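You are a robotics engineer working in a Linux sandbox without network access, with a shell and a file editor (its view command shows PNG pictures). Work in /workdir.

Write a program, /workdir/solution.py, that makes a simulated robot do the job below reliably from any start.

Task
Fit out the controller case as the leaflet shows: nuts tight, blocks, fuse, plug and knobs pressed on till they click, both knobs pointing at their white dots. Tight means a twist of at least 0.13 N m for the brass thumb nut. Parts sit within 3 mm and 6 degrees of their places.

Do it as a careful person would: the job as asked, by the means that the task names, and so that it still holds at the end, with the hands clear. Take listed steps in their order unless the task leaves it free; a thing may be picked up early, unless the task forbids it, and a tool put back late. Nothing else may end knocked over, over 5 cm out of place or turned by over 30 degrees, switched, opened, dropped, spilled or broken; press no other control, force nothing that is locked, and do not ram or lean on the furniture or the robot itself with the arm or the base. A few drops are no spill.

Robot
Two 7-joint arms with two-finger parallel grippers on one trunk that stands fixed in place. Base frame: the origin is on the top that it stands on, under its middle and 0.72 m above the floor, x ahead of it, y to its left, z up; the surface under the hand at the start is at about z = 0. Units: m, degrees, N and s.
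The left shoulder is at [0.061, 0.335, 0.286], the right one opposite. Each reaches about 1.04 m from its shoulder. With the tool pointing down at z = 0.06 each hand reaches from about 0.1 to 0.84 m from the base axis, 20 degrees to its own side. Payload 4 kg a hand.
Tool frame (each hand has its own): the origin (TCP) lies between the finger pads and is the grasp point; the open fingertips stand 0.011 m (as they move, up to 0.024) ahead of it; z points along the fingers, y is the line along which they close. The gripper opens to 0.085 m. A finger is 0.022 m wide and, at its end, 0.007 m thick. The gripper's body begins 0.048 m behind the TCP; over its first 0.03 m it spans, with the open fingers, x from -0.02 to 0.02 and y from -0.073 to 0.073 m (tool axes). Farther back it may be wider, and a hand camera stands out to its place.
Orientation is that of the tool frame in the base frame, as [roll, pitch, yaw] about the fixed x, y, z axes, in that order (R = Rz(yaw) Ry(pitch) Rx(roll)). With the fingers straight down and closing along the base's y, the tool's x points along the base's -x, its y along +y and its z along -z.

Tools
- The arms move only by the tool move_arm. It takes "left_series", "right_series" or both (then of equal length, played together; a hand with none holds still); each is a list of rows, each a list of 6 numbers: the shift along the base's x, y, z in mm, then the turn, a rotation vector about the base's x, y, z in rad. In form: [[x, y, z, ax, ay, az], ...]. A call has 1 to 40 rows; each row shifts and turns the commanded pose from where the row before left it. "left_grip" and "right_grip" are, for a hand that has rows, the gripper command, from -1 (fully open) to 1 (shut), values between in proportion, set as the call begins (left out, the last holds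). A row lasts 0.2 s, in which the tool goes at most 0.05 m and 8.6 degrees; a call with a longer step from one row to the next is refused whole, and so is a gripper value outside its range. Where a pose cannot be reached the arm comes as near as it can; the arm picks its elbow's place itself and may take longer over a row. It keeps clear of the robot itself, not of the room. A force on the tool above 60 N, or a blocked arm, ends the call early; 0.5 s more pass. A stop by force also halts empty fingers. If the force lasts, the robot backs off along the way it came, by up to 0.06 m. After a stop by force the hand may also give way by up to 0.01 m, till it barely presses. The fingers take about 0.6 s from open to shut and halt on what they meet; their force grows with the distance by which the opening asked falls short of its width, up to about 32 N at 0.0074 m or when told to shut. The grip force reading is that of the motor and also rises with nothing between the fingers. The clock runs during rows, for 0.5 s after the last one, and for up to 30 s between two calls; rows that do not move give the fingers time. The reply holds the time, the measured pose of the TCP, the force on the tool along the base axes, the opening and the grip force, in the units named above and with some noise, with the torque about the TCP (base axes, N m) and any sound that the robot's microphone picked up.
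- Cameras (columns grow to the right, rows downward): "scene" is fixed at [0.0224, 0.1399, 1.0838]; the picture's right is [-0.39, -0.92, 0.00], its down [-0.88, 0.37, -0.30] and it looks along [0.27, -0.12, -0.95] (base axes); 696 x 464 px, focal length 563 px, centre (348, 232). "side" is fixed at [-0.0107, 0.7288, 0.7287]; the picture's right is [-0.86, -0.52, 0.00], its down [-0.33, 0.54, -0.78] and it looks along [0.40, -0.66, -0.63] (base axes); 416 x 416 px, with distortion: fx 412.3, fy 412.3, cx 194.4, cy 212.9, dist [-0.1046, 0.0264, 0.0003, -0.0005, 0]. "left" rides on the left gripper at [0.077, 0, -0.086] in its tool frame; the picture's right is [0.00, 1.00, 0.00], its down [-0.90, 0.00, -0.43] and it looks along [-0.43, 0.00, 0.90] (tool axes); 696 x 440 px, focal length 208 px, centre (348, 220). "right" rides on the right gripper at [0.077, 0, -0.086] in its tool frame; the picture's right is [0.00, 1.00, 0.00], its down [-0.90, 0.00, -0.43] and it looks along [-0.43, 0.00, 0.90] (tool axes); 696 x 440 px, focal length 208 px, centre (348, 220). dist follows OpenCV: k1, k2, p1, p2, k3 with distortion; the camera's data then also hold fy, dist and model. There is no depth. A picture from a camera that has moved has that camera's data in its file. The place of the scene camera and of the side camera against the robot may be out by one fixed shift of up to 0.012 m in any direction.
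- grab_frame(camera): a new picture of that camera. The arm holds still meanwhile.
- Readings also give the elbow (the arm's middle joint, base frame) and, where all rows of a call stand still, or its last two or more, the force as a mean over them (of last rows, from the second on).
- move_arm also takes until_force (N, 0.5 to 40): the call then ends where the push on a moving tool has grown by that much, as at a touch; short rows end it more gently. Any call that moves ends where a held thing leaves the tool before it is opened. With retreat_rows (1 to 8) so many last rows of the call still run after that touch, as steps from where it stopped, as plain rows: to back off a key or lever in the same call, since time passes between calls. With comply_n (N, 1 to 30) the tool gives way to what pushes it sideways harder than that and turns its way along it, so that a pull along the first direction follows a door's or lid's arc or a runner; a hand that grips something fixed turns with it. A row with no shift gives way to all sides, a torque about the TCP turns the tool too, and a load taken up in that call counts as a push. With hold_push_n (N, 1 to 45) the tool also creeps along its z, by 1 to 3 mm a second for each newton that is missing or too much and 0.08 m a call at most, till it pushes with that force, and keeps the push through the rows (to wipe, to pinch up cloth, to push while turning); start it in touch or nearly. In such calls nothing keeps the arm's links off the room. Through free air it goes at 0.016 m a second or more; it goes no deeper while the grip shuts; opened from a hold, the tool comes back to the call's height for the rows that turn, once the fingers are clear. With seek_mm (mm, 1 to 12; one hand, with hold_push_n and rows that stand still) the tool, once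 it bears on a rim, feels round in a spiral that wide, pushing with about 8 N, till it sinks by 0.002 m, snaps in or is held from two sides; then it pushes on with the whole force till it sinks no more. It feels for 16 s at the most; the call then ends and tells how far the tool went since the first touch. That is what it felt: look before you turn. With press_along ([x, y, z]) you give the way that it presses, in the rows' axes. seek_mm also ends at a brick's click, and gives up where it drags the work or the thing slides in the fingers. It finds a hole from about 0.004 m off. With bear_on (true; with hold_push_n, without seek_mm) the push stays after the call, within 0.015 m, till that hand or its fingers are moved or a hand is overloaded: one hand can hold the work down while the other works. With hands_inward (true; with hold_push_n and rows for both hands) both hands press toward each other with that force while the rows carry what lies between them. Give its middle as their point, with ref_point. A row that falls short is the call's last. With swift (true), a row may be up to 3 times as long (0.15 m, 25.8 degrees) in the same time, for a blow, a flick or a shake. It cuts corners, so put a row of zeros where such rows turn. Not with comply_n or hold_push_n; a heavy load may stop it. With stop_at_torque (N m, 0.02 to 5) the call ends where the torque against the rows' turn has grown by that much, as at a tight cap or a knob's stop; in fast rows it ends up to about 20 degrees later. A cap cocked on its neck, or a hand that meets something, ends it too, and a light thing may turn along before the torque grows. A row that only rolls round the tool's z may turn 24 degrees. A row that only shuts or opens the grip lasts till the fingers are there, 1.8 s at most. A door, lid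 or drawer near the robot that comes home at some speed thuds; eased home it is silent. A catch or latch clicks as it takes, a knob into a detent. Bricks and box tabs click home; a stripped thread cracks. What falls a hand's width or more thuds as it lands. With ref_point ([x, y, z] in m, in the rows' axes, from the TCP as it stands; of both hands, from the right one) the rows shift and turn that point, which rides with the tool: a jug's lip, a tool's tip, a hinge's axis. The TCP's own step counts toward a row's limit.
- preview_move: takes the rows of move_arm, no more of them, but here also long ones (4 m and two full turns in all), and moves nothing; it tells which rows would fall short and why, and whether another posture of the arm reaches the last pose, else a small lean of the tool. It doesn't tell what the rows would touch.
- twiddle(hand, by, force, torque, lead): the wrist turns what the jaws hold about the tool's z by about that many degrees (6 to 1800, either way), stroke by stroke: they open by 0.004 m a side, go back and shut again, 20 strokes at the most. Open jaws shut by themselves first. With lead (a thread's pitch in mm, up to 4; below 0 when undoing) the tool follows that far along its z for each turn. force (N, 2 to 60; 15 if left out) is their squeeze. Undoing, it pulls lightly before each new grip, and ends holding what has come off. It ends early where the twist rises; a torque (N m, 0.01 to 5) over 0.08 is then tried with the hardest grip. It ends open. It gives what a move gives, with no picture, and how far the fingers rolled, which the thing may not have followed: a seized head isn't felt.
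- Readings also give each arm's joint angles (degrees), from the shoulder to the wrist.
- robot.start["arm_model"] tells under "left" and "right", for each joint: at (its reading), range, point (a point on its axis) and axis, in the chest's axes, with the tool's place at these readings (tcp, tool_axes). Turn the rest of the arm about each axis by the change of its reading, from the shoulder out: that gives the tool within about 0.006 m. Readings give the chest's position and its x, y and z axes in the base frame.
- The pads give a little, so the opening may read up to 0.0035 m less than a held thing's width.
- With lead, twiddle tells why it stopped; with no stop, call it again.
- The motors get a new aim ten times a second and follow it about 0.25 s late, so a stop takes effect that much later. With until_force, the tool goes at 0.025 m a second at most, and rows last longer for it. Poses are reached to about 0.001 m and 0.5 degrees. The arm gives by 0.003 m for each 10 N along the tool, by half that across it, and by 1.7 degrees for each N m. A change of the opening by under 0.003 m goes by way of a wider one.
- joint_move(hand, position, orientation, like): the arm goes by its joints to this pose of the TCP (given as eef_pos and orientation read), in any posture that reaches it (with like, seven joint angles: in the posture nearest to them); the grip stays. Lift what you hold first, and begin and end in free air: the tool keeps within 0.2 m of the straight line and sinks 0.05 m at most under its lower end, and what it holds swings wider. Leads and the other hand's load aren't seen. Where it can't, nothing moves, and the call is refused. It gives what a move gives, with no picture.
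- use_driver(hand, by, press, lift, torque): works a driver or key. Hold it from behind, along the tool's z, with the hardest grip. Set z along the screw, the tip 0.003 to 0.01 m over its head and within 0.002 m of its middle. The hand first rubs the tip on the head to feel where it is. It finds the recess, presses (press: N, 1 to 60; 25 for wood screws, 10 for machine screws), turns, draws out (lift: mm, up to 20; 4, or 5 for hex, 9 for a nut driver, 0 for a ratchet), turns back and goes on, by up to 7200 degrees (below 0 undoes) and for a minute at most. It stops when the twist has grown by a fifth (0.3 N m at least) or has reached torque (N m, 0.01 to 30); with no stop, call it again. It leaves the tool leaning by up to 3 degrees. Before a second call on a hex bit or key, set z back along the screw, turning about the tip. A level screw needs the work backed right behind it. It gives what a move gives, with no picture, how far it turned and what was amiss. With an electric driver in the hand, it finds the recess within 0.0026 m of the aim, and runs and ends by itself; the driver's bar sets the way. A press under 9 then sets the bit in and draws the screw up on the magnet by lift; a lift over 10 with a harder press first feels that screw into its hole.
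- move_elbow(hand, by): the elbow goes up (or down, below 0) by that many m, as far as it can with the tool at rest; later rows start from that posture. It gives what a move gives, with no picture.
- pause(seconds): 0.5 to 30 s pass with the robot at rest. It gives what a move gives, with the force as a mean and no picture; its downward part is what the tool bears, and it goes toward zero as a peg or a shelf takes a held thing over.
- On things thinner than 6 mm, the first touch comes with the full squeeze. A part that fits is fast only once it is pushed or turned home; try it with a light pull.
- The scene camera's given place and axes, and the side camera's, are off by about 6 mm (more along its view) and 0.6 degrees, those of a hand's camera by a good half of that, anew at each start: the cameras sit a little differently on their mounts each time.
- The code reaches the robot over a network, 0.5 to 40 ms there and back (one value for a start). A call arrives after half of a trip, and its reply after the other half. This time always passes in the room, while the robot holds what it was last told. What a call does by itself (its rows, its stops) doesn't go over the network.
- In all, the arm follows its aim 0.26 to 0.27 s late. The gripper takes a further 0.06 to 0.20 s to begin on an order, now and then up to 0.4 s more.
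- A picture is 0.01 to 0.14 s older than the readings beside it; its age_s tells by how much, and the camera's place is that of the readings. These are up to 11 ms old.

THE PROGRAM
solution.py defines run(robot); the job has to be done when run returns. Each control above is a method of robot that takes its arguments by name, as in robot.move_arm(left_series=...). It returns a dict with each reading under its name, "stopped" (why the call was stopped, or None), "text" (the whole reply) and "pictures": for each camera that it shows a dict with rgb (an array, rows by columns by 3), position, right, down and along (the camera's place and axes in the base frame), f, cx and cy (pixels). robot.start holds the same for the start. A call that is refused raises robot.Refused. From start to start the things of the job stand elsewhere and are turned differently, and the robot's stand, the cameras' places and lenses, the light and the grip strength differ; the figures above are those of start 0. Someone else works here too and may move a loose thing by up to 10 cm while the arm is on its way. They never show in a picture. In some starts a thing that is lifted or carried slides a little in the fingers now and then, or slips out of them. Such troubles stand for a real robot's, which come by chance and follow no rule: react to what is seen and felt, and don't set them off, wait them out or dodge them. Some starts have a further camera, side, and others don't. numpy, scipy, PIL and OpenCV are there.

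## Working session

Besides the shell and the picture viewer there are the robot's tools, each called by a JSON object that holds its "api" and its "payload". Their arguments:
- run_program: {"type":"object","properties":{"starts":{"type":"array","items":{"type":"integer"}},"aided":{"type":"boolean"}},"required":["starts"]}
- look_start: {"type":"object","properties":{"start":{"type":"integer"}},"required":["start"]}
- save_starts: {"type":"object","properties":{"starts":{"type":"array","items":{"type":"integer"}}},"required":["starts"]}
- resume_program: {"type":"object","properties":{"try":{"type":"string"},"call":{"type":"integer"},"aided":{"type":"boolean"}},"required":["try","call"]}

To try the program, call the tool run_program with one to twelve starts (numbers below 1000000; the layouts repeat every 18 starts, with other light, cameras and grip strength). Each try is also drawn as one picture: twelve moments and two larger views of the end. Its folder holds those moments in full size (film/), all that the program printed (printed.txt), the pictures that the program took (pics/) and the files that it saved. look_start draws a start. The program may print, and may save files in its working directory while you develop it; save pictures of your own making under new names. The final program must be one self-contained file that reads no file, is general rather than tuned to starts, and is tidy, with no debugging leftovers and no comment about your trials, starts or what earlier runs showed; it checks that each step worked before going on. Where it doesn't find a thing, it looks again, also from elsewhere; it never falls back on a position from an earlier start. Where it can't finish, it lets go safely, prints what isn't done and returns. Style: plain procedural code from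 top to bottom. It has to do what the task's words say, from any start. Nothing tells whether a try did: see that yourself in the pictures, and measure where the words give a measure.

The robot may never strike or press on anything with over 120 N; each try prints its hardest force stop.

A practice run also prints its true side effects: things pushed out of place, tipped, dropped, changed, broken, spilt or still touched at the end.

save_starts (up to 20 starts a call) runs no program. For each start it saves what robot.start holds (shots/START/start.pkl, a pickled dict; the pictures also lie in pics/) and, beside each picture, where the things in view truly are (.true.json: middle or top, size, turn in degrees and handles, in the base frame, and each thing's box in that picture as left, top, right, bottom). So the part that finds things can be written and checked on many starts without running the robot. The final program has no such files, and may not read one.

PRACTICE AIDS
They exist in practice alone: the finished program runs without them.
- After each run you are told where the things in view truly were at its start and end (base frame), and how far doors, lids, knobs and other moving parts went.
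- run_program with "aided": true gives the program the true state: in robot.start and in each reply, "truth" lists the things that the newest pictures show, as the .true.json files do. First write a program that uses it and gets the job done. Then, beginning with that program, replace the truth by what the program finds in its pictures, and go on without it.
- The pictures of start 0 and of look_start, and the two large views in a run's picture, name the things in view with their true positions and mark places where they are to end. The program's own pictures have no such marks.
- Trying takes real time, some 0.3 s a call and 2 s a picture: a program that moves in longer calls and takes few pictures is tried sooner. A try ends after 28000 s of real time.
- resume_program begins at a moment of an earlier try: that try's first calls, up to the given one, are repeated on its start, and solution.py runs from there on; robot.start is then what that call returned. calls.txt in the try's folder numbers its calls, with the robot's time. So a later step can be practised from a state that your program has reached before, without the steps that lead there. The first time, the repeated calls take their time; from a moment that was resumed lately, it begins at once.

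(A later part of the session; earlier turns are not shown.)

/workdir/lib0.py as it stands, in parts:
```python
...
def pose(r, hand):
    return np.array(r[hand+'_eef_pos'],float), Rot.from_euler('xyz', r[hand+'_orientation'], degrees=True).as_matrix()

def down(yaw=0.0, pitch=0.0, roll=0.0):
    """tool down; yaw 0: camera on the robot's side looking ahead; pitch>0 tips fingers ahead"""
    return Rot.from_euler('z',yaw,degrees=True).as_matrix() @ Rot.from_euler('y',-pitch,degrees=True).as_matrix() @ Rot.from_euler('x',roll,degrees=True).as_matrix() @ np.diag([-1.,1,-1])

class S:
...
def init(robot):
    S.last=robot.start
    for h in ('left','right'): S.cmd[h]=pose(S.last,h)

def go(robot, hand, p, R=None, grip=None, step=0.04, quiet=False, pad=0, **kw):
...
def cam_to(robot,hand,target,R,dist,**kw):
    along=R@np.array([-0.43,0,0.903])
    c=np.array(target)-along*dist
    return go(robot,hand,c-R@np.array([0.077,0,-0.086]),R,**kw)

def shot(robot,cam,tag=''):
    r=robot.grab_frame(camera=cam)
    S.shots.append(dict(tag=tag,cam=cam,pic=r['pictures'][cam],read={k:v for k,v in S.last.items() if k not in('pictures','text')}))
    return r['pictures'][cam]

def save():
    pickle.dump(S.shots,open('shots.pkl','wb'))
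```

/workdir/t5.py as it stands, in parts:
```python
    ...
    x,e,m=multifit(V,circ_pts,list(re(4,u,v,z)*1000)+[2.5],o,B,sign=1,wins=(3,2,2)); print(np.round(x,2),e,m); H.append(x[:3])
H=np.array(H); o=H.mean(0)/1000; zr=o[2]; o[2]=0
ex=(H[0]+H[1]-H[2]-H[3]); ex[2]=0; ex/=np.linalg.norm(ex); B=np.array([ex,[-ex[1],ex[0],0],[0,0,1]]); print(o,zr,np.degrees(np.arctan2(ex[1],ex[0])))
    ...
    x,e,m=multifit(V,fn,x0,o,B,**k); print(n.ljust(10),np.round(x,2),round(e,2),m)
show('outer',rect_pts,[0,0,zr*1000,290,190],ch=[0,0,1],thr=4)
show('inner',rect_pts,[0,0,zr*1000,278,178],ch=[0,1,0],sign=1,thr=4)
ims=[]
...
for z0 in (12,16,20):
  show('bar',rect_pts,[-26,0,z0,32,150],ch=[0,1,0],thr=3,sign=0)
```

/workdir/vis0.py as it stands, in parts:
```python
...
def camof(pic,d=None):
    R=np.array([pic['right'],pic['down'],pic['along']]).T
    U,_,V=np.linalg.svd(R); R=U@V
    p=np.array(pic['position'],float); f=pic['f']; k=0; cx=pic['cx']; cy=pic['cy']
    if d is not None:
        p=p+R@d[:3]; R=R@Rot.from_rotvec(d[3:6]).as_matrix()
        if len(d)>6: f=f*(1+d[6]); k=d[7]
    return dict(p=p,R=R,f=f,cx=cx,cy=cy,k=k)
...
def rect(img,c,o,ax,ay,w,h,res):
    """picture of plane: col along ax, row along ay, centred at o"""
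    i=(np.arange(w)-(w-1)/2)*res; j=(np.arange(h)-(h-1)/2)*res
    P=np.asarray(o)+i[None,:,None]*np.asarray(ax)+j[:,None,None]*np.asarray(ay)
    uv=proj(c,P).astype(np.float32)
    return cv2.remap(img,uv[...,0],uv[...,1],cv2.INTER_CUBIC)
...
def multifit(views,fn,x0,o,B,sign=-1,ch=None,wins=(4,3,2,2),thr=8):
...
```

View /workdir/tmp/a.png

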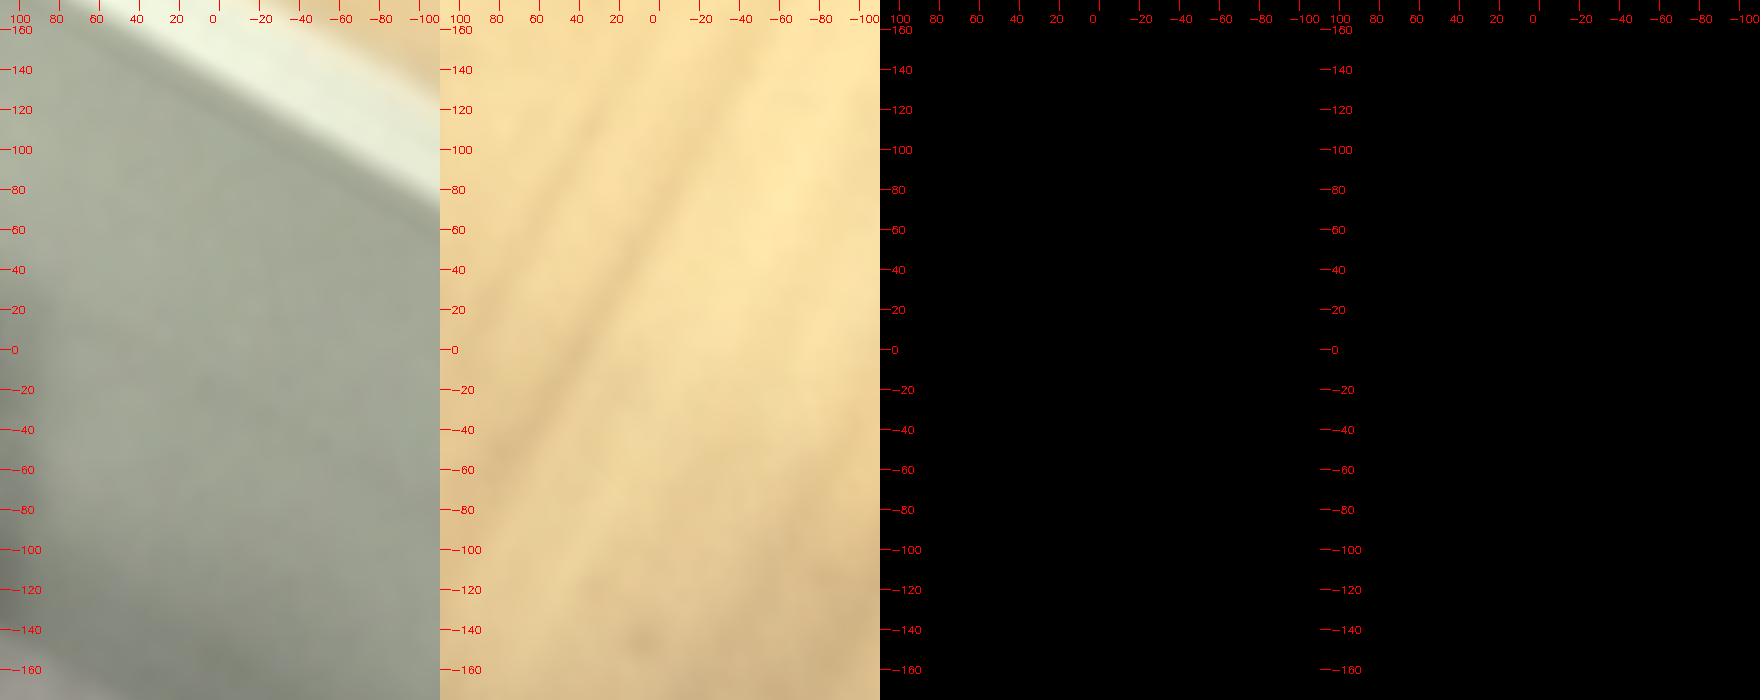

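```bash
cd /workdir; sed -i 's/^H=np.array(H); o=/H[1]=H[0]+H[3]-H[2]; H=np.array(H); o=/' t5.py; sed -i 's/\[0,0,zr\*1000,290,190\]/[0,0,zr*1000,279,180]/; s/\[0,0,zr\*1000,278,178\]/[0,0,zr*1000,267,168]/; s/\[-26,0,z0,32,150\]/[-25,0,z0,32,145]/' t5.py; python3 t5.py
```

```text
[0.52257175 0.08977412 0.0793759 ] [0.26608786 0.09006029 0.07847834]
[523.09  90.07  78.62   2.57] 0.1145147738422615 72
[ 2127.15 -3842.18 -4539.03    73.95] 0.04306450426423136 20
[266.02  90.28  77.94   2.59] 0.17689288698009284 120
[265.89 -68.28  77.93   2.59] 0.16662986627780707 72
[0.39449224 0.01089301 0.        ] 0.07827454279048292 -0.047774659118230436
[[ 128.53   79.28   78.62]
 [ 128.54  -79.28   78.61]
 [-128.54   79.28   77.94]
 [-128.53  -79.28   77.93]]
outer      [ -0.04   0.24  77.5  279.6  181.02] 0.25 105
inner      [  0.09   0.08  77.98 267.57 168.68] 0.17 112
bar        [-26.06  -1.49  14.48  28.75 145.71] 0.39 154
bar        [-27.41   0.23  31.52  34.27 139.28] 0.23 168
bar        [-25.73  -0.8   22.04  27.99 142.82] 0.63 161
```

View /workdir/tmp/a.png

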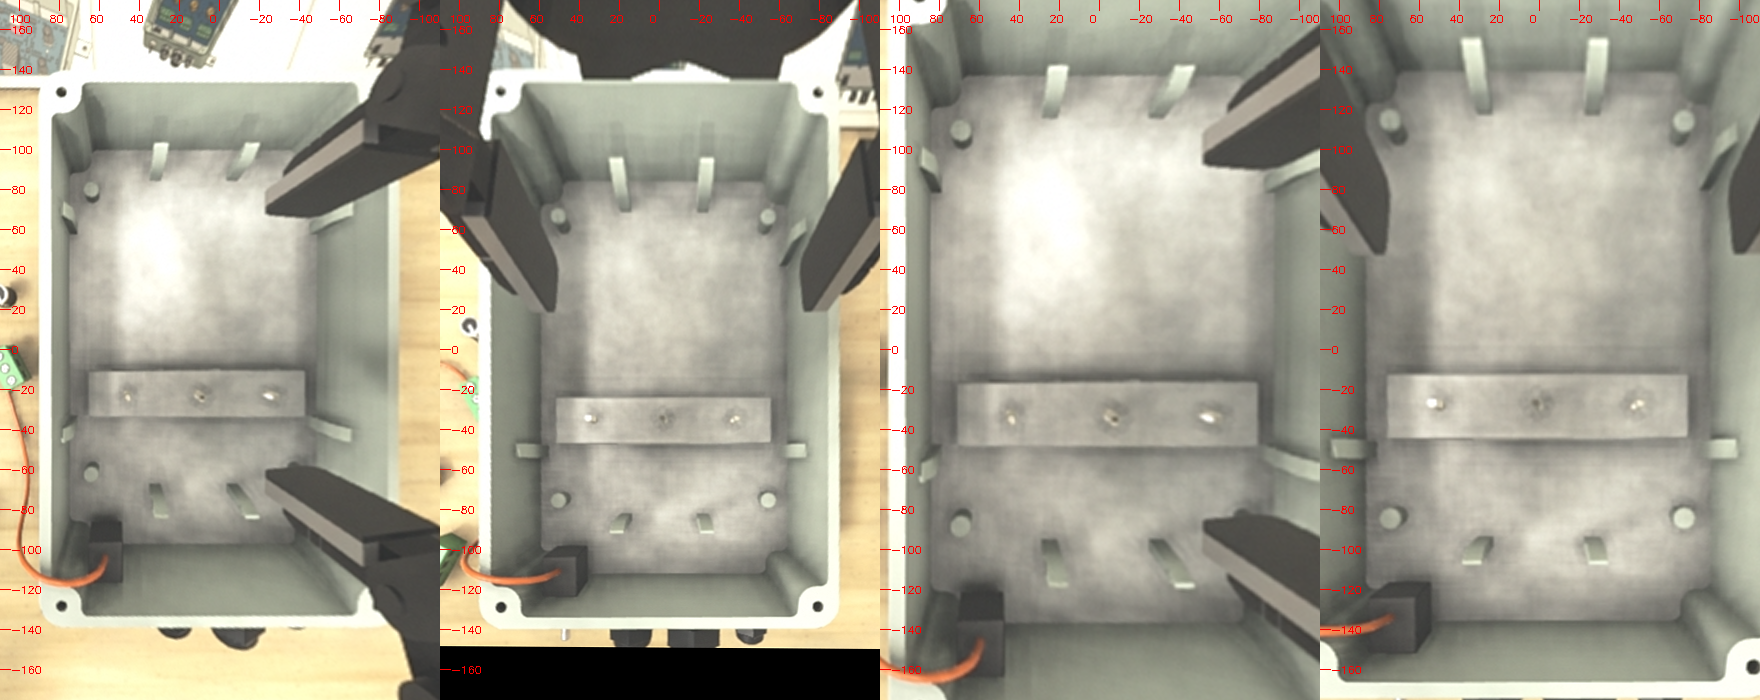

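```bash
cd /workdir; cat > t6.py <<'EOF'
from vis0 import *
A=pickle.load(open('runs/004_start0/shots.pkl','rb'))
d=np.load('tmp/d_right0.npy')[:6]
V=[(s['pic']['rgb'],camof(s['pic'],d)) for s in A if s['tag']=='case']
c0=np.load('tmp/case0.npy'); o=c0[0]; B=c0[1:]
def tri(obs):
    M=np.zeros((3,3)); b=np.zeros(3)
    for c,P in obs:
        r=P-c['p']; r/=np.linalg.norm(r); Q=np.eye(3)-np.outer(r,r); M+=Q; b+=Q@c['p']
    return np.round((np.linalg.solve(M,b)-o)@B.T*1000,1)
def P(k,u,v,z=0.016): return (V[k][1],o+np.array([(349.5-v)*0.0005,(219.5-u)*0.0005,z])@B)
for n,a,b in (('so far',(961,131),(1389,121)),('so near',(961,523),(1389,518)),('bar ne',(1257,382),(1687,375)),('bar sw',(958,447),(1387,437)),('stud',(1011,418),(1436,403)),('rib far top',(1058,66),(1471,38)),('rib near top',(1058,586),(1472,563)),('rib side top',(1318,466),(1735,448)),('switch',(975,640),(1392,623))):
    print(n,tri([P(1,a[0]-880,a[1]),P(4,b[0]-1320,b[1])]))
def show(n,fn,x0,V=V,**k):
    x,e,m=multifit(V,fn,x0,o,B,**k); print(n.ljust(10),np.round(x,2),round(e,2),m)
show('bar',rect_pts,[-28,0,29,30,140],ch=[0,1,0],thr=3,sign=-1)
for x in (104,-80):
  for y in (69,-69): show('so',circ_pts,[x,y,28,5],ch=[0,1,0],thr=3,sign=0,wins=(3,2,2))
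EOF
python3 t6.py
```

```text
so far [100.3  67.9  34.6]
so near [-81.3  68.6  31.2]
bar ne [-15.2 -69.7  30.9]
bar sw [-44.5  69.2  34. ]
stud [-29.8  44.9  40.8]
rib far top [116.7  26.2  56.6]
rib near top [-97.1  26.1  54.4]
rib side top [-49.3 -84.9  49. ]
switch [-123.7   60.9   48.7]
bar        [-29.93   0.2   31.41  29.22 139.35] 0.17 169
so         [101.75  68.29  32.69   4.64] 0.22 79
so         [101.99 -67.44  32.     4.82] 0.08 72
so         [-81.99  68.49  31.81   4.67] 0.26 144
so         [-81.89 -67.64  31.99   4.82] 0.12 96
```

```bash
cd /workdir
cat > solution.py <<'EOF'
import sys; sys.path.insert(0,'/workdir')
from lib0 import *
def run(robot):
    init(robot)
    go(robot,'right',[0.38,-0.05,0.27],down(-90))
    go(robot,'left',[0.42,0.3,0.33],down(-90,30))
    cam_to(robot,'left',[0.38,-0.05,0.31],down(-90,64.5),0.22,pad=2)
    for g in (-1,-0.5,0,0.2,0.4,0.5,0.6,0.8,1,0.4):
        go(robot,'right',S.cmd['right'][0],grip=g,pad=1); print(g,S.last['right_finger_gap'],S.last['right_grip_force'])
        shot(robot,'left',g)
        if g in (0.5,1): shot(robot,'right',g)
    go(robot,'right',[0.38,-0.05,0.27],down(0),pad=2); shot(robot,'left','side')
    print(robot.preview_move(right_series=[[500,0,-200,0,0,0]]))
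    save()
EOF
```

```text
(no output)
```

{"api": "run_program", "payload": {"starts": [0]}}

```text
start 0: the program ran to its end; ended at 24 s after 28 calls; force stops 0; side effects: none; picture: runs/005_start0/film.png
truly, at the start (base frame, m): circuit board middle [0.431, -0.301, 0.018], turned -85.0 degrees; brass thumb nut middle [0.282, 0.323, 0.008], turned -88.0 degrees; brass thumb nut middle [0.379, 0.336, 0.008], turned 110.0 degrees; brass thumb nut middle [0.326, 0.183, 0.008], turned 108.0 degrees; four-way terminal block middle [0.216, 0.226, 0.011], turned -41.0 degrees; three-way terminal block middle [0.381, 0.137, 0.011], turned -152.0 degrees; four-way terminal block middle [0.265, 0.173, 0.011], turned -29.0 degrees; pointer knob middle [0.431, 0.143, 0.01], turned -65.0 degrees; pointer knob middle [0.433, 0.318, 0.01], turned -153.0 degrees; cube fuse middle [0.064, -0.058, 0.011], turned 6.0 degrees; switch plug middle [0.393, 0.213, 0.009], turned 40.0 degrees; folded orange t-shirt middle [0.399, 0.548, 0.029], turned -89.0 degrees; folded orange t-shirt middle [0.406, 0.551, 0.009], turned -91.0 degrees; orange switch lead middle [0.335, 0.132, 0.03]; controller leaflet middle [0.679, 0.01, 0.133], turned -90.0 degrees
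truly, at the end (base frame, m): circuit board middle [0.431, -0.301, 0.018], turned -85.0 degrees; brass thumb nut middle [0.282, 0.323, 0.008], turned -88.0 degrees; brass thumb nut middle [0.379, 0.336, 0.008], turned 110.0 degrees; brass thumb nut middle [0.326, 0.183, 0.008], turned 108.0 degrees; four-way terminal block middle [0.216, 0.226, 0.011], turned -41.0 degrees; three-way terminal block middle [0.381, 0.137, 0.011], turned -152.0 degrees; four-way terminal block middle [0.265, 0.173, 0.011], turned -29.0 degrees; pointer knob middle [0.431, 0.143, 0.01], turned -65.0 degrees; pointer knob middle [0.433, 0.318, 0.01], turned -153.0 degrees; cube fuse middle [0.064, -0.058, 0.011], turned 6.0 degrees; switch plug middle [0.393, 0.213, 0.009], turned 40.0 degrees; orange switch lead middle [0.335, 0.132, 0.03]; controller leaflet middle [0.679, 0.01, 0.133], turned -90.0 degrees
go right [ 0.38 -0.05  0.27] err [ 0.9 -1.3  2.7] [-0.   0.2  0.1] None t 3.0 F [0.0, 0.5, 0.1] gap 0.0851 q7 55.0
go left [0.42 0.3  0.33] err [ 0.8 -0.6 -0.1] [ 0.2 -0.3  0. ] None t 6.0 F [-0.2, 0.2, -0.1] gap 0.0852 q7 -60.9
go left [0.38   0.0593 0.3426] err [ 0.9  1.4 -0.7] [ 0.1 -0.1  0.4] None t 8.3 F [-0.9, -0.9, -0.2] gap 0.0852 q7 -47.3
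go right [ 0.38 -0.05  0.27] err [ 1.  -1.4  2.8] [-0.   0.1  0.3] None t 9.3 F [-0.7, 0.1, -0.3] gap 0.0851 q7 55.2
-1 0.0851 0.0
go right [ 0.38 -0.05  0.27] err [ 1.  -1.4  2.7] [ 0.   0.1 -0. ] None t 10.5 F [0.3, -0.5, 0.5] gap 0.064 q7 54.9
-0.5 0.064 0.2
go right [ 0.38 -0.05  0.27] err [ 1.1 -1.4  2.7] [ 0.   0.1 -0. ] None t 11.9 F [0.5, -0.2, 0.0] gap 0.0424 q7 54.9
0 0.0424 0.1
go right [ 0.38 -0.05  0.27] err [ 1.  -1.4  2.7] [ 0.   0.1 -0. ] None t 13.3 F [-0.6, -0.2, 0.0] gap 0.0343 q7 54.9
0.2 0.0343 0.1
go right [ 0.38 -0.05  0.27] err [ 1.1 -1.4  2.6] [ 0.   0.1 -0. ] None t 14.6 F [0.2, 0.1, -0.4] gap 0.0252 q7 54.9
0.4 0.0252 0.1
go right [ 0.38 -0.05  0.27] err [ 1.1 -1.4  2.6] [ 0.   0.1 -0. ] None t 15.6 F [-0.5, 0.2, 0.2] gap 0.0212 q7 54.9
0.5 0.0212 0.1
go right [ 0.38 -0.05  0.27] err [ 1.1 -1.4  2.6] [ 0.   0.1 -0. ] None t 16.8 F [0.5, -0.6, -0.2] gap 0.0171 q7 54.9
0.6 0.0171 0.1
go right [ 0.38 -0.05  0.27] err [ 1.1 -1.4  2.5] [ 0.   0.1 -0. ] None t 18.0 F [0.7, 0.2, -0.1] gap 0.0087 q7 54.9
0.8 0.0087 0.0
go right [ 0.38 -0.05  0.27] err [ 1.1 -1.4  2.5] [ 0.   0.1 -0. ] None t 19.2 F [-0.4, -1.1, -0.5] gap 0.0 q7 54.9
1 0.0 25.8
go right [ 0.38 -0.05  0.27] err [ 1.1 -1.4  2.4] [ 0.   0.1 -0. ] None t 20.5 F [-0.6, -0.8, -0.1] gap 0.026 q7 54.9
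0.4 0.026 0.0
go right [ 0.38 -0.05  0.27] err [0.1 0.6 0.7] [ 0.1 -0.1  0. ] None t 23.9 F [0.4, 0.1, 1.4] gap 0.026 q7 139.1
{'stopped': None, 'text': 'right hand would fall short: row 1 (row 1: joint 4 at its end (1 is at the shoulder); short by 0.168 m and 0.0 degrees; no clear posture reaches the last pose from here)', 'right hand would fall short': 'row 1 (row 1: joint 4 at its end (1 is at the shoulder); short by 0.168 m and 0.0 degrees; no clear posture reaches the last pose from here)', 'pictures': {}}
```

```bash
cd /workdir; cat > t7.py <<'EOF'
from vis0 import *
from lib0 import pose
A=[s for s in pickle.load(open('runs/005_start0/shots.pkl','rb')) if s['cam']=='left']
ims=[]
for k in (0,3,5,10):
    s=A[k]; p,R=pose(s['read'],'right'); c=camof(s['pic'])
    ax=np.array([-1.,0,0])
    im=rect(s['pic']['rgb'],c,p+[0,0.011,0.07],ax,[0,0,-1],480,600,0.0004)[...,::-1].copy()
    im=np.clip((im/255.)**0.6*255,0,255).astype(np.uint8)
    for zz in range(-40,190,10):
        v=int(299.5-(zz-70)*2.5); cv2.line(im,(0,v),(480 if zz%50==0 else 12,v),(0,0,255),1); cv2.putText(im,str(zz),(13,v+4),0,0.35,(0,0,255),1)
    for yy in range(-90,100,10):
        u=int(239.5+yy*2.5); cv2.line(im,(u,600),(u,0 if yy%50==0 else 588),(0,0,255),1)
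        if yy%20==0: cv2.putText(im,str(yy),(u-10,585),0,0.35,(0,0,255),1)
    cv2.putText(im,str(s['read']['right_finger_gap']),(380,20),0,0.6,(255,0,0),1)
    ims.append(im)
cv2.imwrite('tmp/a.png',np.hstack(ims))
EOF
python3 t7.py
```

```text
(no output)
```

View /workdir/tmp/a.png

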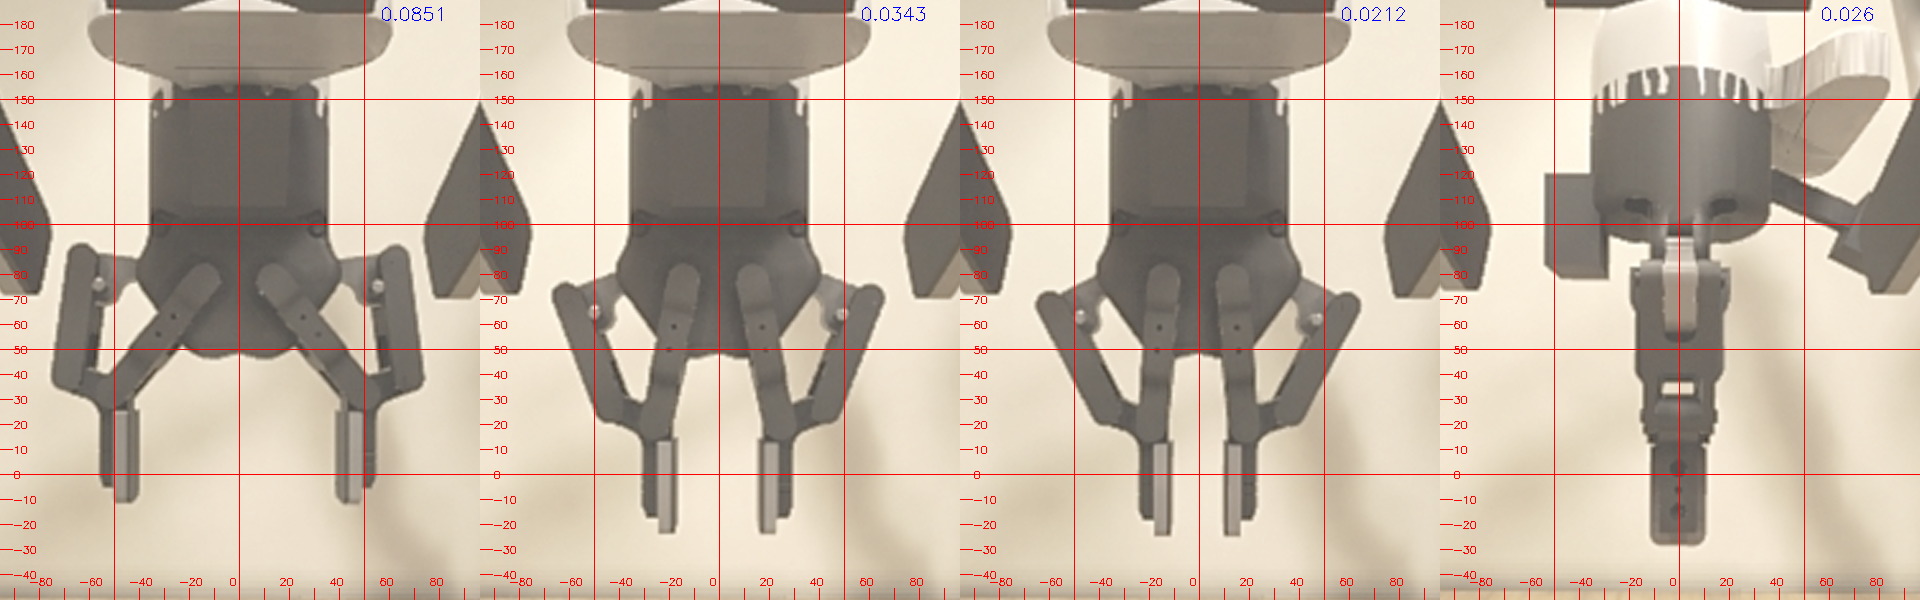

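```bash
cd /workdir
cat >> lib0.py <<'EOF'

def Rz(a): return Rot.from_euler('z',a,degrees=True).as_matrix()
def settle(robot,h,p,R=None,n=4,tol=0.0003):
    """closed loop on the measured pose"""
    p=np.array(p,float)
    for i in range(n):
        pm,Rm=pose(S.last,h); pc,Rc=S.cmd[h]
        e=p-pm
        if np.linalg.norm(e[:2])<tol and abs(e[2])<0.001: break
        go(robot,h,pc+e,None if R is None else R@Rm.T@Rc,quiet=True)
    print('   settled',i,np.round((pose(S.last,h)[0]-p)*1000,1))
def rep(h,tag=''):
    r=S.last
    extra=[l for l in r['text'].split('\n') if not any(l.startswith(k) for k in ('left','right','chest','time_s','truth'))]
    print(tag,'pos',r[h+'_eef_pos'],r[h+'_orientation'],'F',r[h+'_ft_force'],'T',r[h+'_torque'],'gap',r[h+'_finger_gap'],r[h+'_grip_force'],'|',r['stopped'],extra,r['time_s'])
def call(robot,h,name,**kw):
    S.last=getattr(robot,name)(**kw); rep(h,name)
    S.cmd[h]=pose(S.last,h)
def find(robot,cam,name,near=None):
    r=robot.grab_frame(camera=cam)
    t=r['truth']; t=t['things'] if isinstance(t,dict) else t
    c=[x for x in t if x['name']==name]
    if near is not None: c.sort(key=lambda x:np.linalg.norm(np.array(x['centre'][:2])-near[:2]))
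    return c[0]
def G(gap): return 1-gap/0.0425
EOF
cat > solution.py <<'EOF'
import sys; sys.path.insert(0,'/workdir')
from lib0 import *
C=np.array([0.3945,0.0109,0]); BC=C+[0.010,0,0.035]
def run(robot):
    init(robot); h='right'
    go(robot,h,[0.43,-0.3,0.15],down(-85))
    for i in range(2):
        t=find(robot,h,'circuit board'); a=t['yaw']+90
        p=np.array(t['centre'])+Rz(a)@[0.012,0,0]; p[2]=0.08
        go(robot,h,p,down(a-90),grip=G(0.05))
    settle(robot,h,p)
    p[2]=0.036; go(robot,h,S.cmd[h][0]+[0,0,-0.044],step=0.01,until_force=8); rep(h)
    go(robot,h,S.cmd[h][0],grip=1); rep(h)
    zg=pose(S.last,h)[0][2]
    shot(robot,h,'held0')
    go(robot,h,S.cmd[h][0]+[0,0,0.1],step=0.02,pad=3); rep(h)
    shot(robot,h,'held1')
    q=BC+[0.012,0,0]; q[2]=zg+0.1
    go(robot,h,q,down(-90),step=0.02); settle(robot,h,q,down(-90))
    shot(robot,h,'held2')
    go(robot,h,S.cmd[h][0]+[0,0,-0.04],step=0.01,until_force=5); rep(h)
    for i in range(5):
        go(robot,h,S.cmd[h][0]+[0,0,-0.007],step=0.004,until_force=5); rep(h)
        if S.last['stopped']: break
    print('board underside z',pose(S.last,h)[0][2]-zg)
    go(robot,h,S.cmd[h][0],grip=G(0.05)); rep(h)
    go(robot,h,S.cmd[h][0]+[0,0,0.08],step=0.02); shot(robot,h,'placed')
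    print(find(robot,h,'circuit board'))
    go(robot,h,[0.35,-0.3,0.25])
    h='left'
    go(robot,h,[0.379,0.336,0.12],down(90),grip=G(0.035))
    for i in range(2):
        t=find(robot,h,'brass thumb nut',np.array([0.379,0.336])); p=np.array(t['centre']); p[2]=0.06
        go(robot,h,p)
    settle(robot,h,p)
    go(robot,h,S.cmd[h][0]+[0,0,-0.045],step=0.005,until_force=4); rep(h,'table')
    go(robot,h,S.cmd[h][0]+[0,0,0.004]); rep(h)
    go(robot,h,S.cmd[h][0],grip=1); rep(h)
    zg=pose(S.last,h)[0][2]; shot(robot,h,'nut0')
    go(robot,h,S.cmd[h][0]+[0,0,0.11],step=0.02); shot(robot,h,'nut1')
    q=BC+[-0.04,0,0]; q[2]=zg+0.11
    go(robot,h,q,step=0.03); q[2]=zg+0.05; go(robot,h,q); settle(robot,h,q,down(90)); shot(robot,h,'nut2')
    go(robot,h,S.cmd[h][0]+[0,0,-0.02],step=0.002,until_force=3); rep(h,'stud'); print('nut underside',pose(S.last,h)[0][2]-zg)
    shot(robot,h,'nut3')
    call(robot,h,'twiddle',hand=h,by=720,lead=0.8,torque=0.18)
    print(S.last['text'])
    shot(robot,h,'nut4')
    save()
EOF
```

```text
(no output)
```

{"api": "run_program", "payload": {"starts": [0], "aided": true}}

```text
start 0: the program ran to its end; ended at 59 s after 57 calls; force stops 0; side effects: none; picture: runs/006_start0/film.png
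truly, at the start (base frame, m): circuit board middle [0.431, -0.301, 0.018], turned -85.0 degrees; brass thumb nut middle [0.282, 0.323, 0.008], turned -88.0 degrees; brass thumb nut middle [0.379, 0.336, 0.008], turned 110.0 degrees; brass thumb nut middle [0.326, 0.183, 0.008], turned 108.0 degrees; four-way terminal block middle [0.216, 0.226, 0.011], turned -41.0 degrees; three-way terminal block middle [0.381, 0.137, 0.011], turned -152.0 degrees; four-way terminal block middle [0.265, 0.173, 0.011], turned -29.0 degrees; pointer knob middle [0.431, 0.143, 0.01], turned -65.0 degrees; pointer knob middle [0.433, 0.318, 0.01], turned -153.0 degrees; cube fuse middle [0.064, -0.058, 0.011], turned 6.0 degrees; switch plug middle [0.393, 0.213, 0.009], turned 40.0 degrees; folded orange t-shirt middle [0.399, 0.548, 0.029], turned -89.0 degrees; folded orange t-shirt middle [0.406, 0.551, 0.009], turned -91.0 degrees; orange switch lead middle [0.335, 0.132, 0.03]; controller leaflet middle [0.679, 0.01, 0.133], turned -90.0 degrees
truly, at the end (base frame, m): circuit board middle [0.405, 0.01, 0.049], turned -90.0 degrees; brass thumb nut middle [0.282, 0.323, 0.008], turned -88.0 degrees; brass thumb nut middle [0.379, 0.336, 0.008], turned 110.0 degrees; brass thumb nut middle [0.326, 0.183, 0.008], turned 108.0 degrees; four-way terminal block middle [0.216, 0.226, 0.011], turned -41.0 degrees; three-way terminal block middle [0.381, 0.137, 0.011], turned -152.0 degrees; four-way terminal block middle [0.265, 0.173, 0.011], turned -29.0 degrees; pointer knob middle [0.431, 0.143, 0.01], turned -65.0 degrees; pointer knob middle [0.433, 0.318, 0.01], turned -153.0 degrees; cube fuse middle [0.064, -0.058, 0.011], turned 6.0 degrees; switch plug middle [0.393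, 0.213, 0.009], turned 40.0 degrees; orange switch lead middle [0.335, 0.132, 0.03]; folded orange t-shirt middle [0.399, 0.548, 0.029], turned -89.0 degrees; folded orange t-shirt middle [0.406, 0.551, 0.009], turned -91.0 degrees; controller leaflet middle [0.679, 0.01, 0.133], turned -90.0 degrees
r [-11.   21.6  66.2] [-0.4 -0.7 -3.6] None t 43.7 F [-1.0, 0.3, 0.3] gap 0.0348 q7 -175.7
table pos [0.3775, 0.3384, 0.0603] [-179.3, -0.4, -93.6] F [-1.0, 0.3, 0.3] T [-0.02, 0.01, 0.02] gap 0.0348 0.0 | None [] 43.7
go left [ 0.3885  0.3168 -0.0019] err [-11.2  21.3  66.8] [-0.4 -0.7 -3.6] None t 44.5 F [-0.2, -0.8, 0.4] gap 0.0348 q7 -175.6
 pos [0.3773, 0.3381, 0.0649] [-179.3, -0.4, -93.6] F [-0.2, -0.8, 0.4] T [0.03, 0.01, 0.0] gap 0.0348 0.0 | None [] 44.5
go left [ 0.3885  0.3168 -0.0019] err [-11.1  21.3  66.9] [-0.4 -0.7 -4.1] None t 45.6 F [-0.6, -0.5, -1.0] gap 0.0 q7 -175.1
 pos [0.3774, 0.3381, 0.065] [-179.3, -0.4, -94.1] F [-0.6, -0.5, -1.0] T [-0.01, 0.0, 0.02] gap 0.0 25.6 | None [] 45.6
go left [0.3885 0.3168 0.1081] err [-10.1  20.8  66.2] [-0.4 -0.7 -4.1] None t 48.2 F [0.1, -0.1, 0.0] gap 0.0 q7 -175.4
go left [0.3645 0.0109 0.175 ] err [ 13.8 326.8  -0.7] [-0.4 -0.7 -4.1] None t 49.8 F [-0.4, -0.3, 0.6] gap 0.0 q7 -175.4
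go left [0.3645 0.0109 0.115 ] err [ 13.7 328.2   0.3] [-0.6 -0.7 -4.1] None t 50.8 F [-0.8, -0.6, -0.7] gap 0.0 q7 -175.2
   settled 3 [  8.2 310.3   0.7]
go left [ 0.3187 -1.2635  0.0923] err [  55.  1586.     2.4] [ -3.5  -4.7 -21. ] None t 56.7 F [-0.4, -0.5, 0.6] gap 0.0 q7 -175.4
stud pos [0.3737, 0.3225, 0.0947] [-178.6, -0.8, -94.6] F [-0.4, -0.5, 0.6] T [-0.02, 0.0, 0.03] gap 0.0 25.8 | None [] 56.7
nut underside 0.029700000000000004
twiddle pos [0.3737, 0.3224, 0.0949] [-178.6, -0.8, -94.6] F [0.2, -0.8, 0.4] T [0.0, -0.02, 0.0] gap 0.0 26.0 | the jaws are shut, and hold nothing ['fingers rolled: 0.0', 'strokes: 0', 'stopped: the jaws are shut, and hold nothing'] 58.8
time_s: 58.8
left_eef_pos: [0.3737, 0.3224, 0.0949]
left_orientation: [-178.6, -0.8, -94.6]
left_ft_force: [0.2, -0.8, 0.4]
left_mean force: [-0.05, 0.04, -0.06]
left_torque: [0.0, -0.02, 0.0]
left_finger_gap: 0.0
left_grip_force: 26.0
left_joint angles: [45.2, 91.2, 124.1, 130.9, -68.4, 116.9, -175.4]
left_elbow: [0.3664, 0.0429, 0.2723]
right_eef_pos: [0.3451, -0.2998, 0.2511]
right_orientation: [179.7, 0.0, 90.1]
right_ft_force: [-0.4, 0.5, 0.2]
right_mean force: [0.01, 0.18, -0.09]
right_torque: [-0.01, 0.0, -0.02]
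right_finger_gap: 0.0505
right_grip_force: 0.0
right_joint angles: [35.6, 0.1, 30.2, 117.5, 0.0, 62.1, 84.8]
right_elbow: [0.0676, -0.3351, 0.7086]
chest position: [-0.0001, 0.0001, 0.286]
chest axes: [[1.0, 0.0, 0.0], [0.0, 1.0, 0.0], [0.0, 0.0, 1.0]]
fingers rolled: 0.0
strokes: 0
stopped: the jaws are shut, and hold nothing
```

```bash
cd /workdir; head -26 runs/006_start0/printed.txt | cut -c1-190; python3 -c "
import pickle,cv2,numpy as np
S=pickle.load(open('runs/006_start0/shots.pkl','rb'))
t=[s['pic']['rgb'][:,:,::-1] for s in S[:4]]
cv2.imwrite('tmp/a.png',np.vstack([np.hstack(t[i*2:i*2+2]) for i in range(2)]))
"
```

```text
go right [ 0.43 -0.3   0.15] err [ 3.1 -0.8  3.3] [-0.   0.1  0. ] None t 3.6 F [0.0, 0.5, 0.1] gap 0.0851 q7 102.3
go right [ 0.443 -0.3    0.08 ] err [3.2 0.6 3.3] [-0.1  0.3 -0. ] None t 4.6 F [0.4, -0.7, 0.6] gap 0.0499 q7 107.3
go right [ 0.443 -0.3    0.08 ] err [3.3 0.7 3.8] [-0.   0.1  0. ] None t 5.4 F [1.0, 0.0, -1.1] gap 0.0503 q7 107.4
   settled 3 [-1.4  0.1  0.2]
go right [ 0.441  -0.2984  0.0355] err [-0.8  0.2 -0.1] [-0.   0.2  0. ] None t 11.6 F [0.5, 0.7, -0.3] gap 0.0499 q7 109.7
 pos [0.4402, -0.2982, 0.0354] [-179.8, 0.0, 95.0] F [0.5, 0.7, -0.3] T [-0.01, 0.01, -0.04] gap 0.0499 0.0 | None [] 11.6
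go right [ 0.441  -0.2984  0.0355] err [-0.3 -0.5  0.1] [ 0.  -0.2  0. ] None t 12.7 F [-0.2, 0.3, -0.5] gap 0.0342 q7 110.1
 pos [0.4407, -0.2989, 0.0356] [179.8, 0.0, 95.0] F [-0.2, 0.3, -0.5] T [-0.04, -0.06, -0.02] gap 0.0342 32.1 | None [] 12.7
go right [ 0.441  -0.2984  0.1355] err [-1.9 -0.1 -0.6] [ 0. -0.  0.] None t 14.9 F [0.3, 0.6, -2.3] gap 0.0342 q7 103.5
 pos [0.4391, -0.2985, 0.1349] [180.0, 0.0, 95.0] F [0.3, 0.6, -2.3] T [0.04, -0.04, 0.01] gap 0.0342 32.0 | None [] 14.9
go right [0.4165 0.0109 0.1356] err [ 0.3 -0.5  0. ] [-0.   0.2  0.3] None t 18.8 F [1.6, 0.0, -2.3] gap 0.0342 q7 60.1
   settled 3 [0.1 0.2 0.3]
go right [0.4163 0.0114 0.0964] err [ 1.2 -1.3  0.7] [-0.2  0.1  0.1] None t 24.0 F [0.1, -0.1, -2.4] gap 0.0342 q7 60.8
 pos [0.4175, 0.0101, 0.0971] [179.7, 0.2, 90.3] F [0.1, -0.1, -2.4] T [0.0, -0.02, 0.01] gap 0.0342 31.8 | None [] 24.0
go right [0.4163 0.0114 0.0894] err [ 0.8 -1.3  0.4] [-0.2  0.1  0.2] None t 25.0 F [0.7, 0.5, -2.3] gap 0.0342 q7 61.0
 pos [0.4171, 0.0101, 0.0898] [179.7, 0.2, 90.4] F [0.7, 0.5, -2.3] T [-0.03, 0.0, -0.01] gap 0.0342 31.5 | None [] 25.0
go right [0.4163 0.0114 0.0824] err [ 1.1 -0.6  0.6] [-0.2  0.1  0.2] None t 26.0 F [-0.1, -0.1, -2.8] gap 0.0342 q7 61.1
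 pos [0.4174, 0.0108, 0.083] [179.7, 0.2, 90.4] F [-0.1, -0.1, -2.8] T [0.02, 0.0, -0.01] gap 0.0342 31.2 | None [] 26.0
go right [0.4163 0.0114 0.0754] err [0.8 0.1 0.3] [ 0.   0.1 -0.1] None t 26.9 F [0.9, 2.8, -1.4] gap 0.0342 q7 61.2
 pos [0.4171, 0.0115, 0.0757] [179.7, 0.0, 90.1] F [0.9, 2.8, -1.4] T [0.03, 0.05, -0.12] gap 0.0342 31.5 | None [] 26.9
go right [0.4163 0.0114 0.0684] err [ 0.8  0.  -0.3] [ 0.   0.1 -0.1] None t 27.9 F [0.1, 2.1, -2.7] gap 0.0342 q7 61.4
 pos [0.4171, 0.0114, 0.0681] [179.7, 0.0, 90.1] F [0.1, 2.1, -2.7] T [0.08, -0.06, -0.11] gap 0.0342 31.7 | None [] 27.9
go right [0.4163 0.0114 0.0614] err [1.2 0.1 5.2] [ 0.   0.1 -0.1] stopped in row 2 (right hand): the force on the tool changed by as much as was asked; the commanded pose now lies on the ro
 pos [0.4175, 0.0115, 0.0666] [179.7, 0.0, 90.1] F [-0.6, 0.9, -0.4] T [0.02, 0.04, -0.01] gap 0.0342 31.6 | stopped in row 2 (right hand): the force on the tool changed by as much as was as
board underside z 0.031000000000000007
go right [0.4175 0.0115 0.0666] err [0.  0.  0.1] [0. 0. 0.] None t 30.2 F [0.5, 0.4, 0.4] gap 0.0505 q7 61.3
```

View /workdir/tmp/a.png

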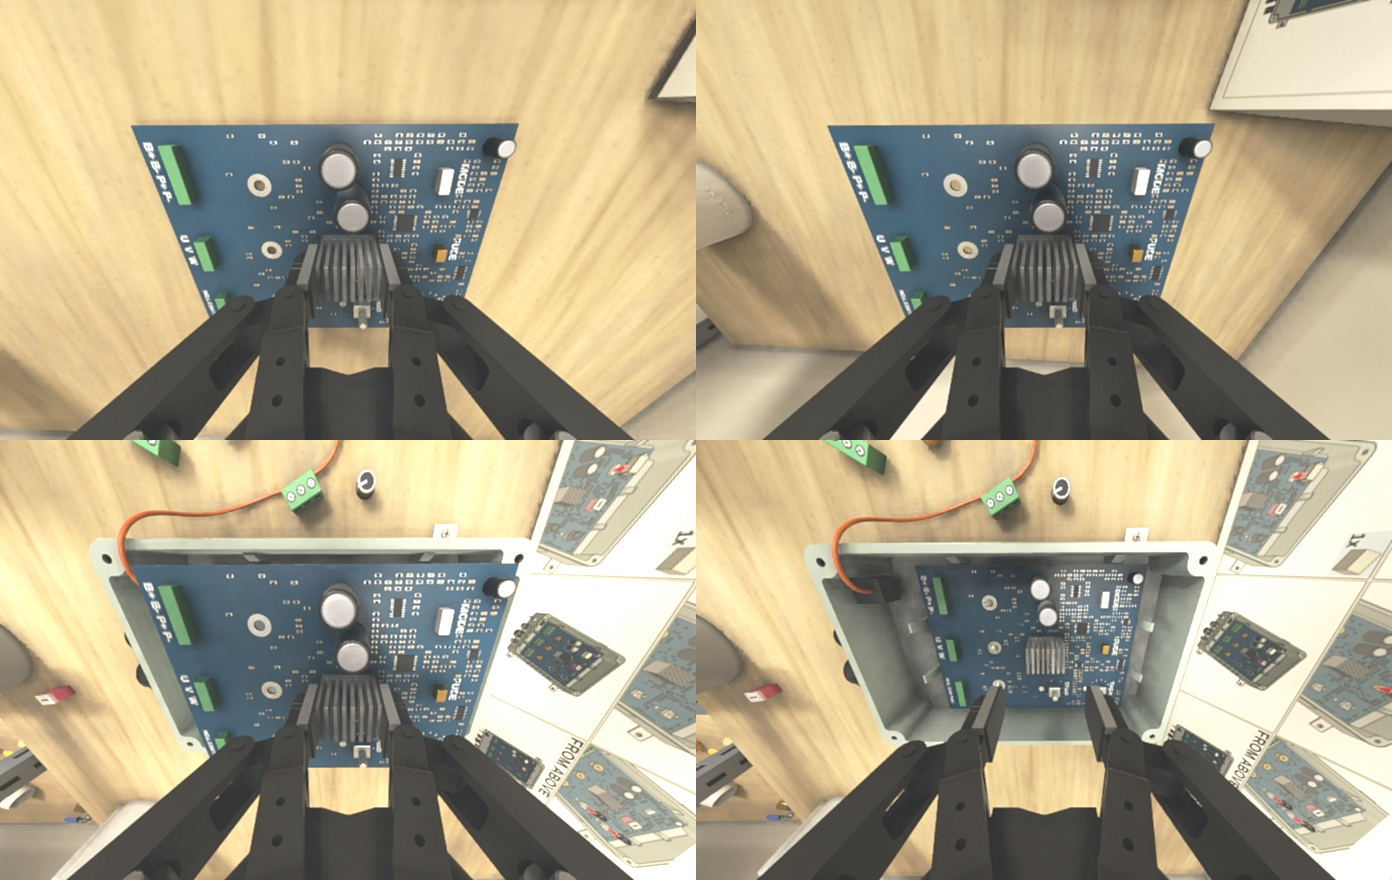

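```bash
cd /workdir; grep -o "stopped in row 2.*" runs/006_start0/printed.txt | head -1 | cut -c1-400; cat > t8.py <<'EOF'
import pickle,numpy as np
from scipy.spatial.transform import Rotation as Rot
np.set_printoptions(suppress=True,linewidth=200,precision=4)
for s in (0,1):
  d=pickle.load(open(f'shots/{s}/start.pkl','rb'))
  for h in ('left','right'):
    m=d['arm_model'][h]; R=np.eye(3); t=np.zeros(3)
    print(s,h,m['at'])
    for i in range(7):
        p=R@m['point'][i]+t; a=R@m['axis'][i]; a/=np.linalg.norm(a)
        if s==0: print('  ',p+[0,0,0.286],a)
        Q=Rot.from_rotvec(a*np.radians(-m['at'][i])).as_matrix(); R=Q@R; t=Q@(t-p)+p
    print('  tcp',R@m['tcp']+t+[0,0,0.286],(R@np.array(m['tool_axes']).T).T.round(3).tolist())
EOF
python3 t8.py
```

```text
stopped in row 2 (right hand): the force on the tool changed by as much as was asked; the commanded pose now lies on the row's line, as far along as the tool got t 29.1 F [-0.6, 0.9, -0.4] gap 0.0342 q7 61.3
0 left [8.67, 13.61, 30.9, 84.97, -7.0, 83.33, -157.68]
   [0.06   0.33   0.1577] [ 0.  0. -1.]
   [0.06   0.3354 0.286 ] [0.0001 1.     0.    ]
   [0.06   0.3417 0.4964] [ 0.0001 -0.      1.    ]
   [0.0601 0.3354 0.7068] [0.0001 1.     0.    ]
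   [0.0601 0.3289 0.9152] [0.0002 0.     1.    ]
   [0.0601 0.3288 1.0211] [0.0002 1.     0.0001]
   [0.0601 0.3287 1.1885] [ 0.0001 -0.0001  1.    ]
  tcp [0.0602 0.3287 1.3306] [[-1.0, 0.0, 0.0], [-0.0, -1.0, -0.0], [0.0, -0.0, 1.0]]
0 right [46.86, 20.06, 0.91, 70.84, -0.33, 89.09, 134.0]
   [ 0.06   -0.33    0.1577] [0. 0. 1.]
   [ 0.06   -0.3354  0.286 ] [0. 1. 0.]
   [ 0.0599 -0.3418  0.4965] [ 0.0001  0.     -1.    ]
   [ 0.06   -0.3354  0.7068] [ 0.0001  1.     -0.    ]
   [ 0.0599 -0.329   0.9152] [ 0.0001 -0.     -1.    ]
   [ 0.06   -0.3288  1.0211] [ 0.0001  1.     -0.    ]
   [ 0.0599 -0.3286  1.1885] [ 0.     -0.0001 -1.    ]
  tcp [ 0.0599 -0.3286  1.3306] [[-1.0, 0.0, -0.0], [-0.0, -1.0, 0.0], [-0.0, 0.0, 1.0]]
1 left [35.94, 44.59, -4.42, 39.76, 3.14, 95.68, 141.27]
  tcp [0.0598 0.3286 1.3306] [[-1.0, 0.0, 0.0], [-0.0, -1.0, 0.0], [0.0, 0.0, 1.0]]
1 right [-5.44, 12.38, 29.24, 84.64, -6.04, 84.54, -145.3]
  tcp [ 0.06   -0.3287  1.3306] [[-1.0, 0.0, 0.0], [-0.0, -1.0, -0.0], [0.0, -0.0, 1.0]]
```

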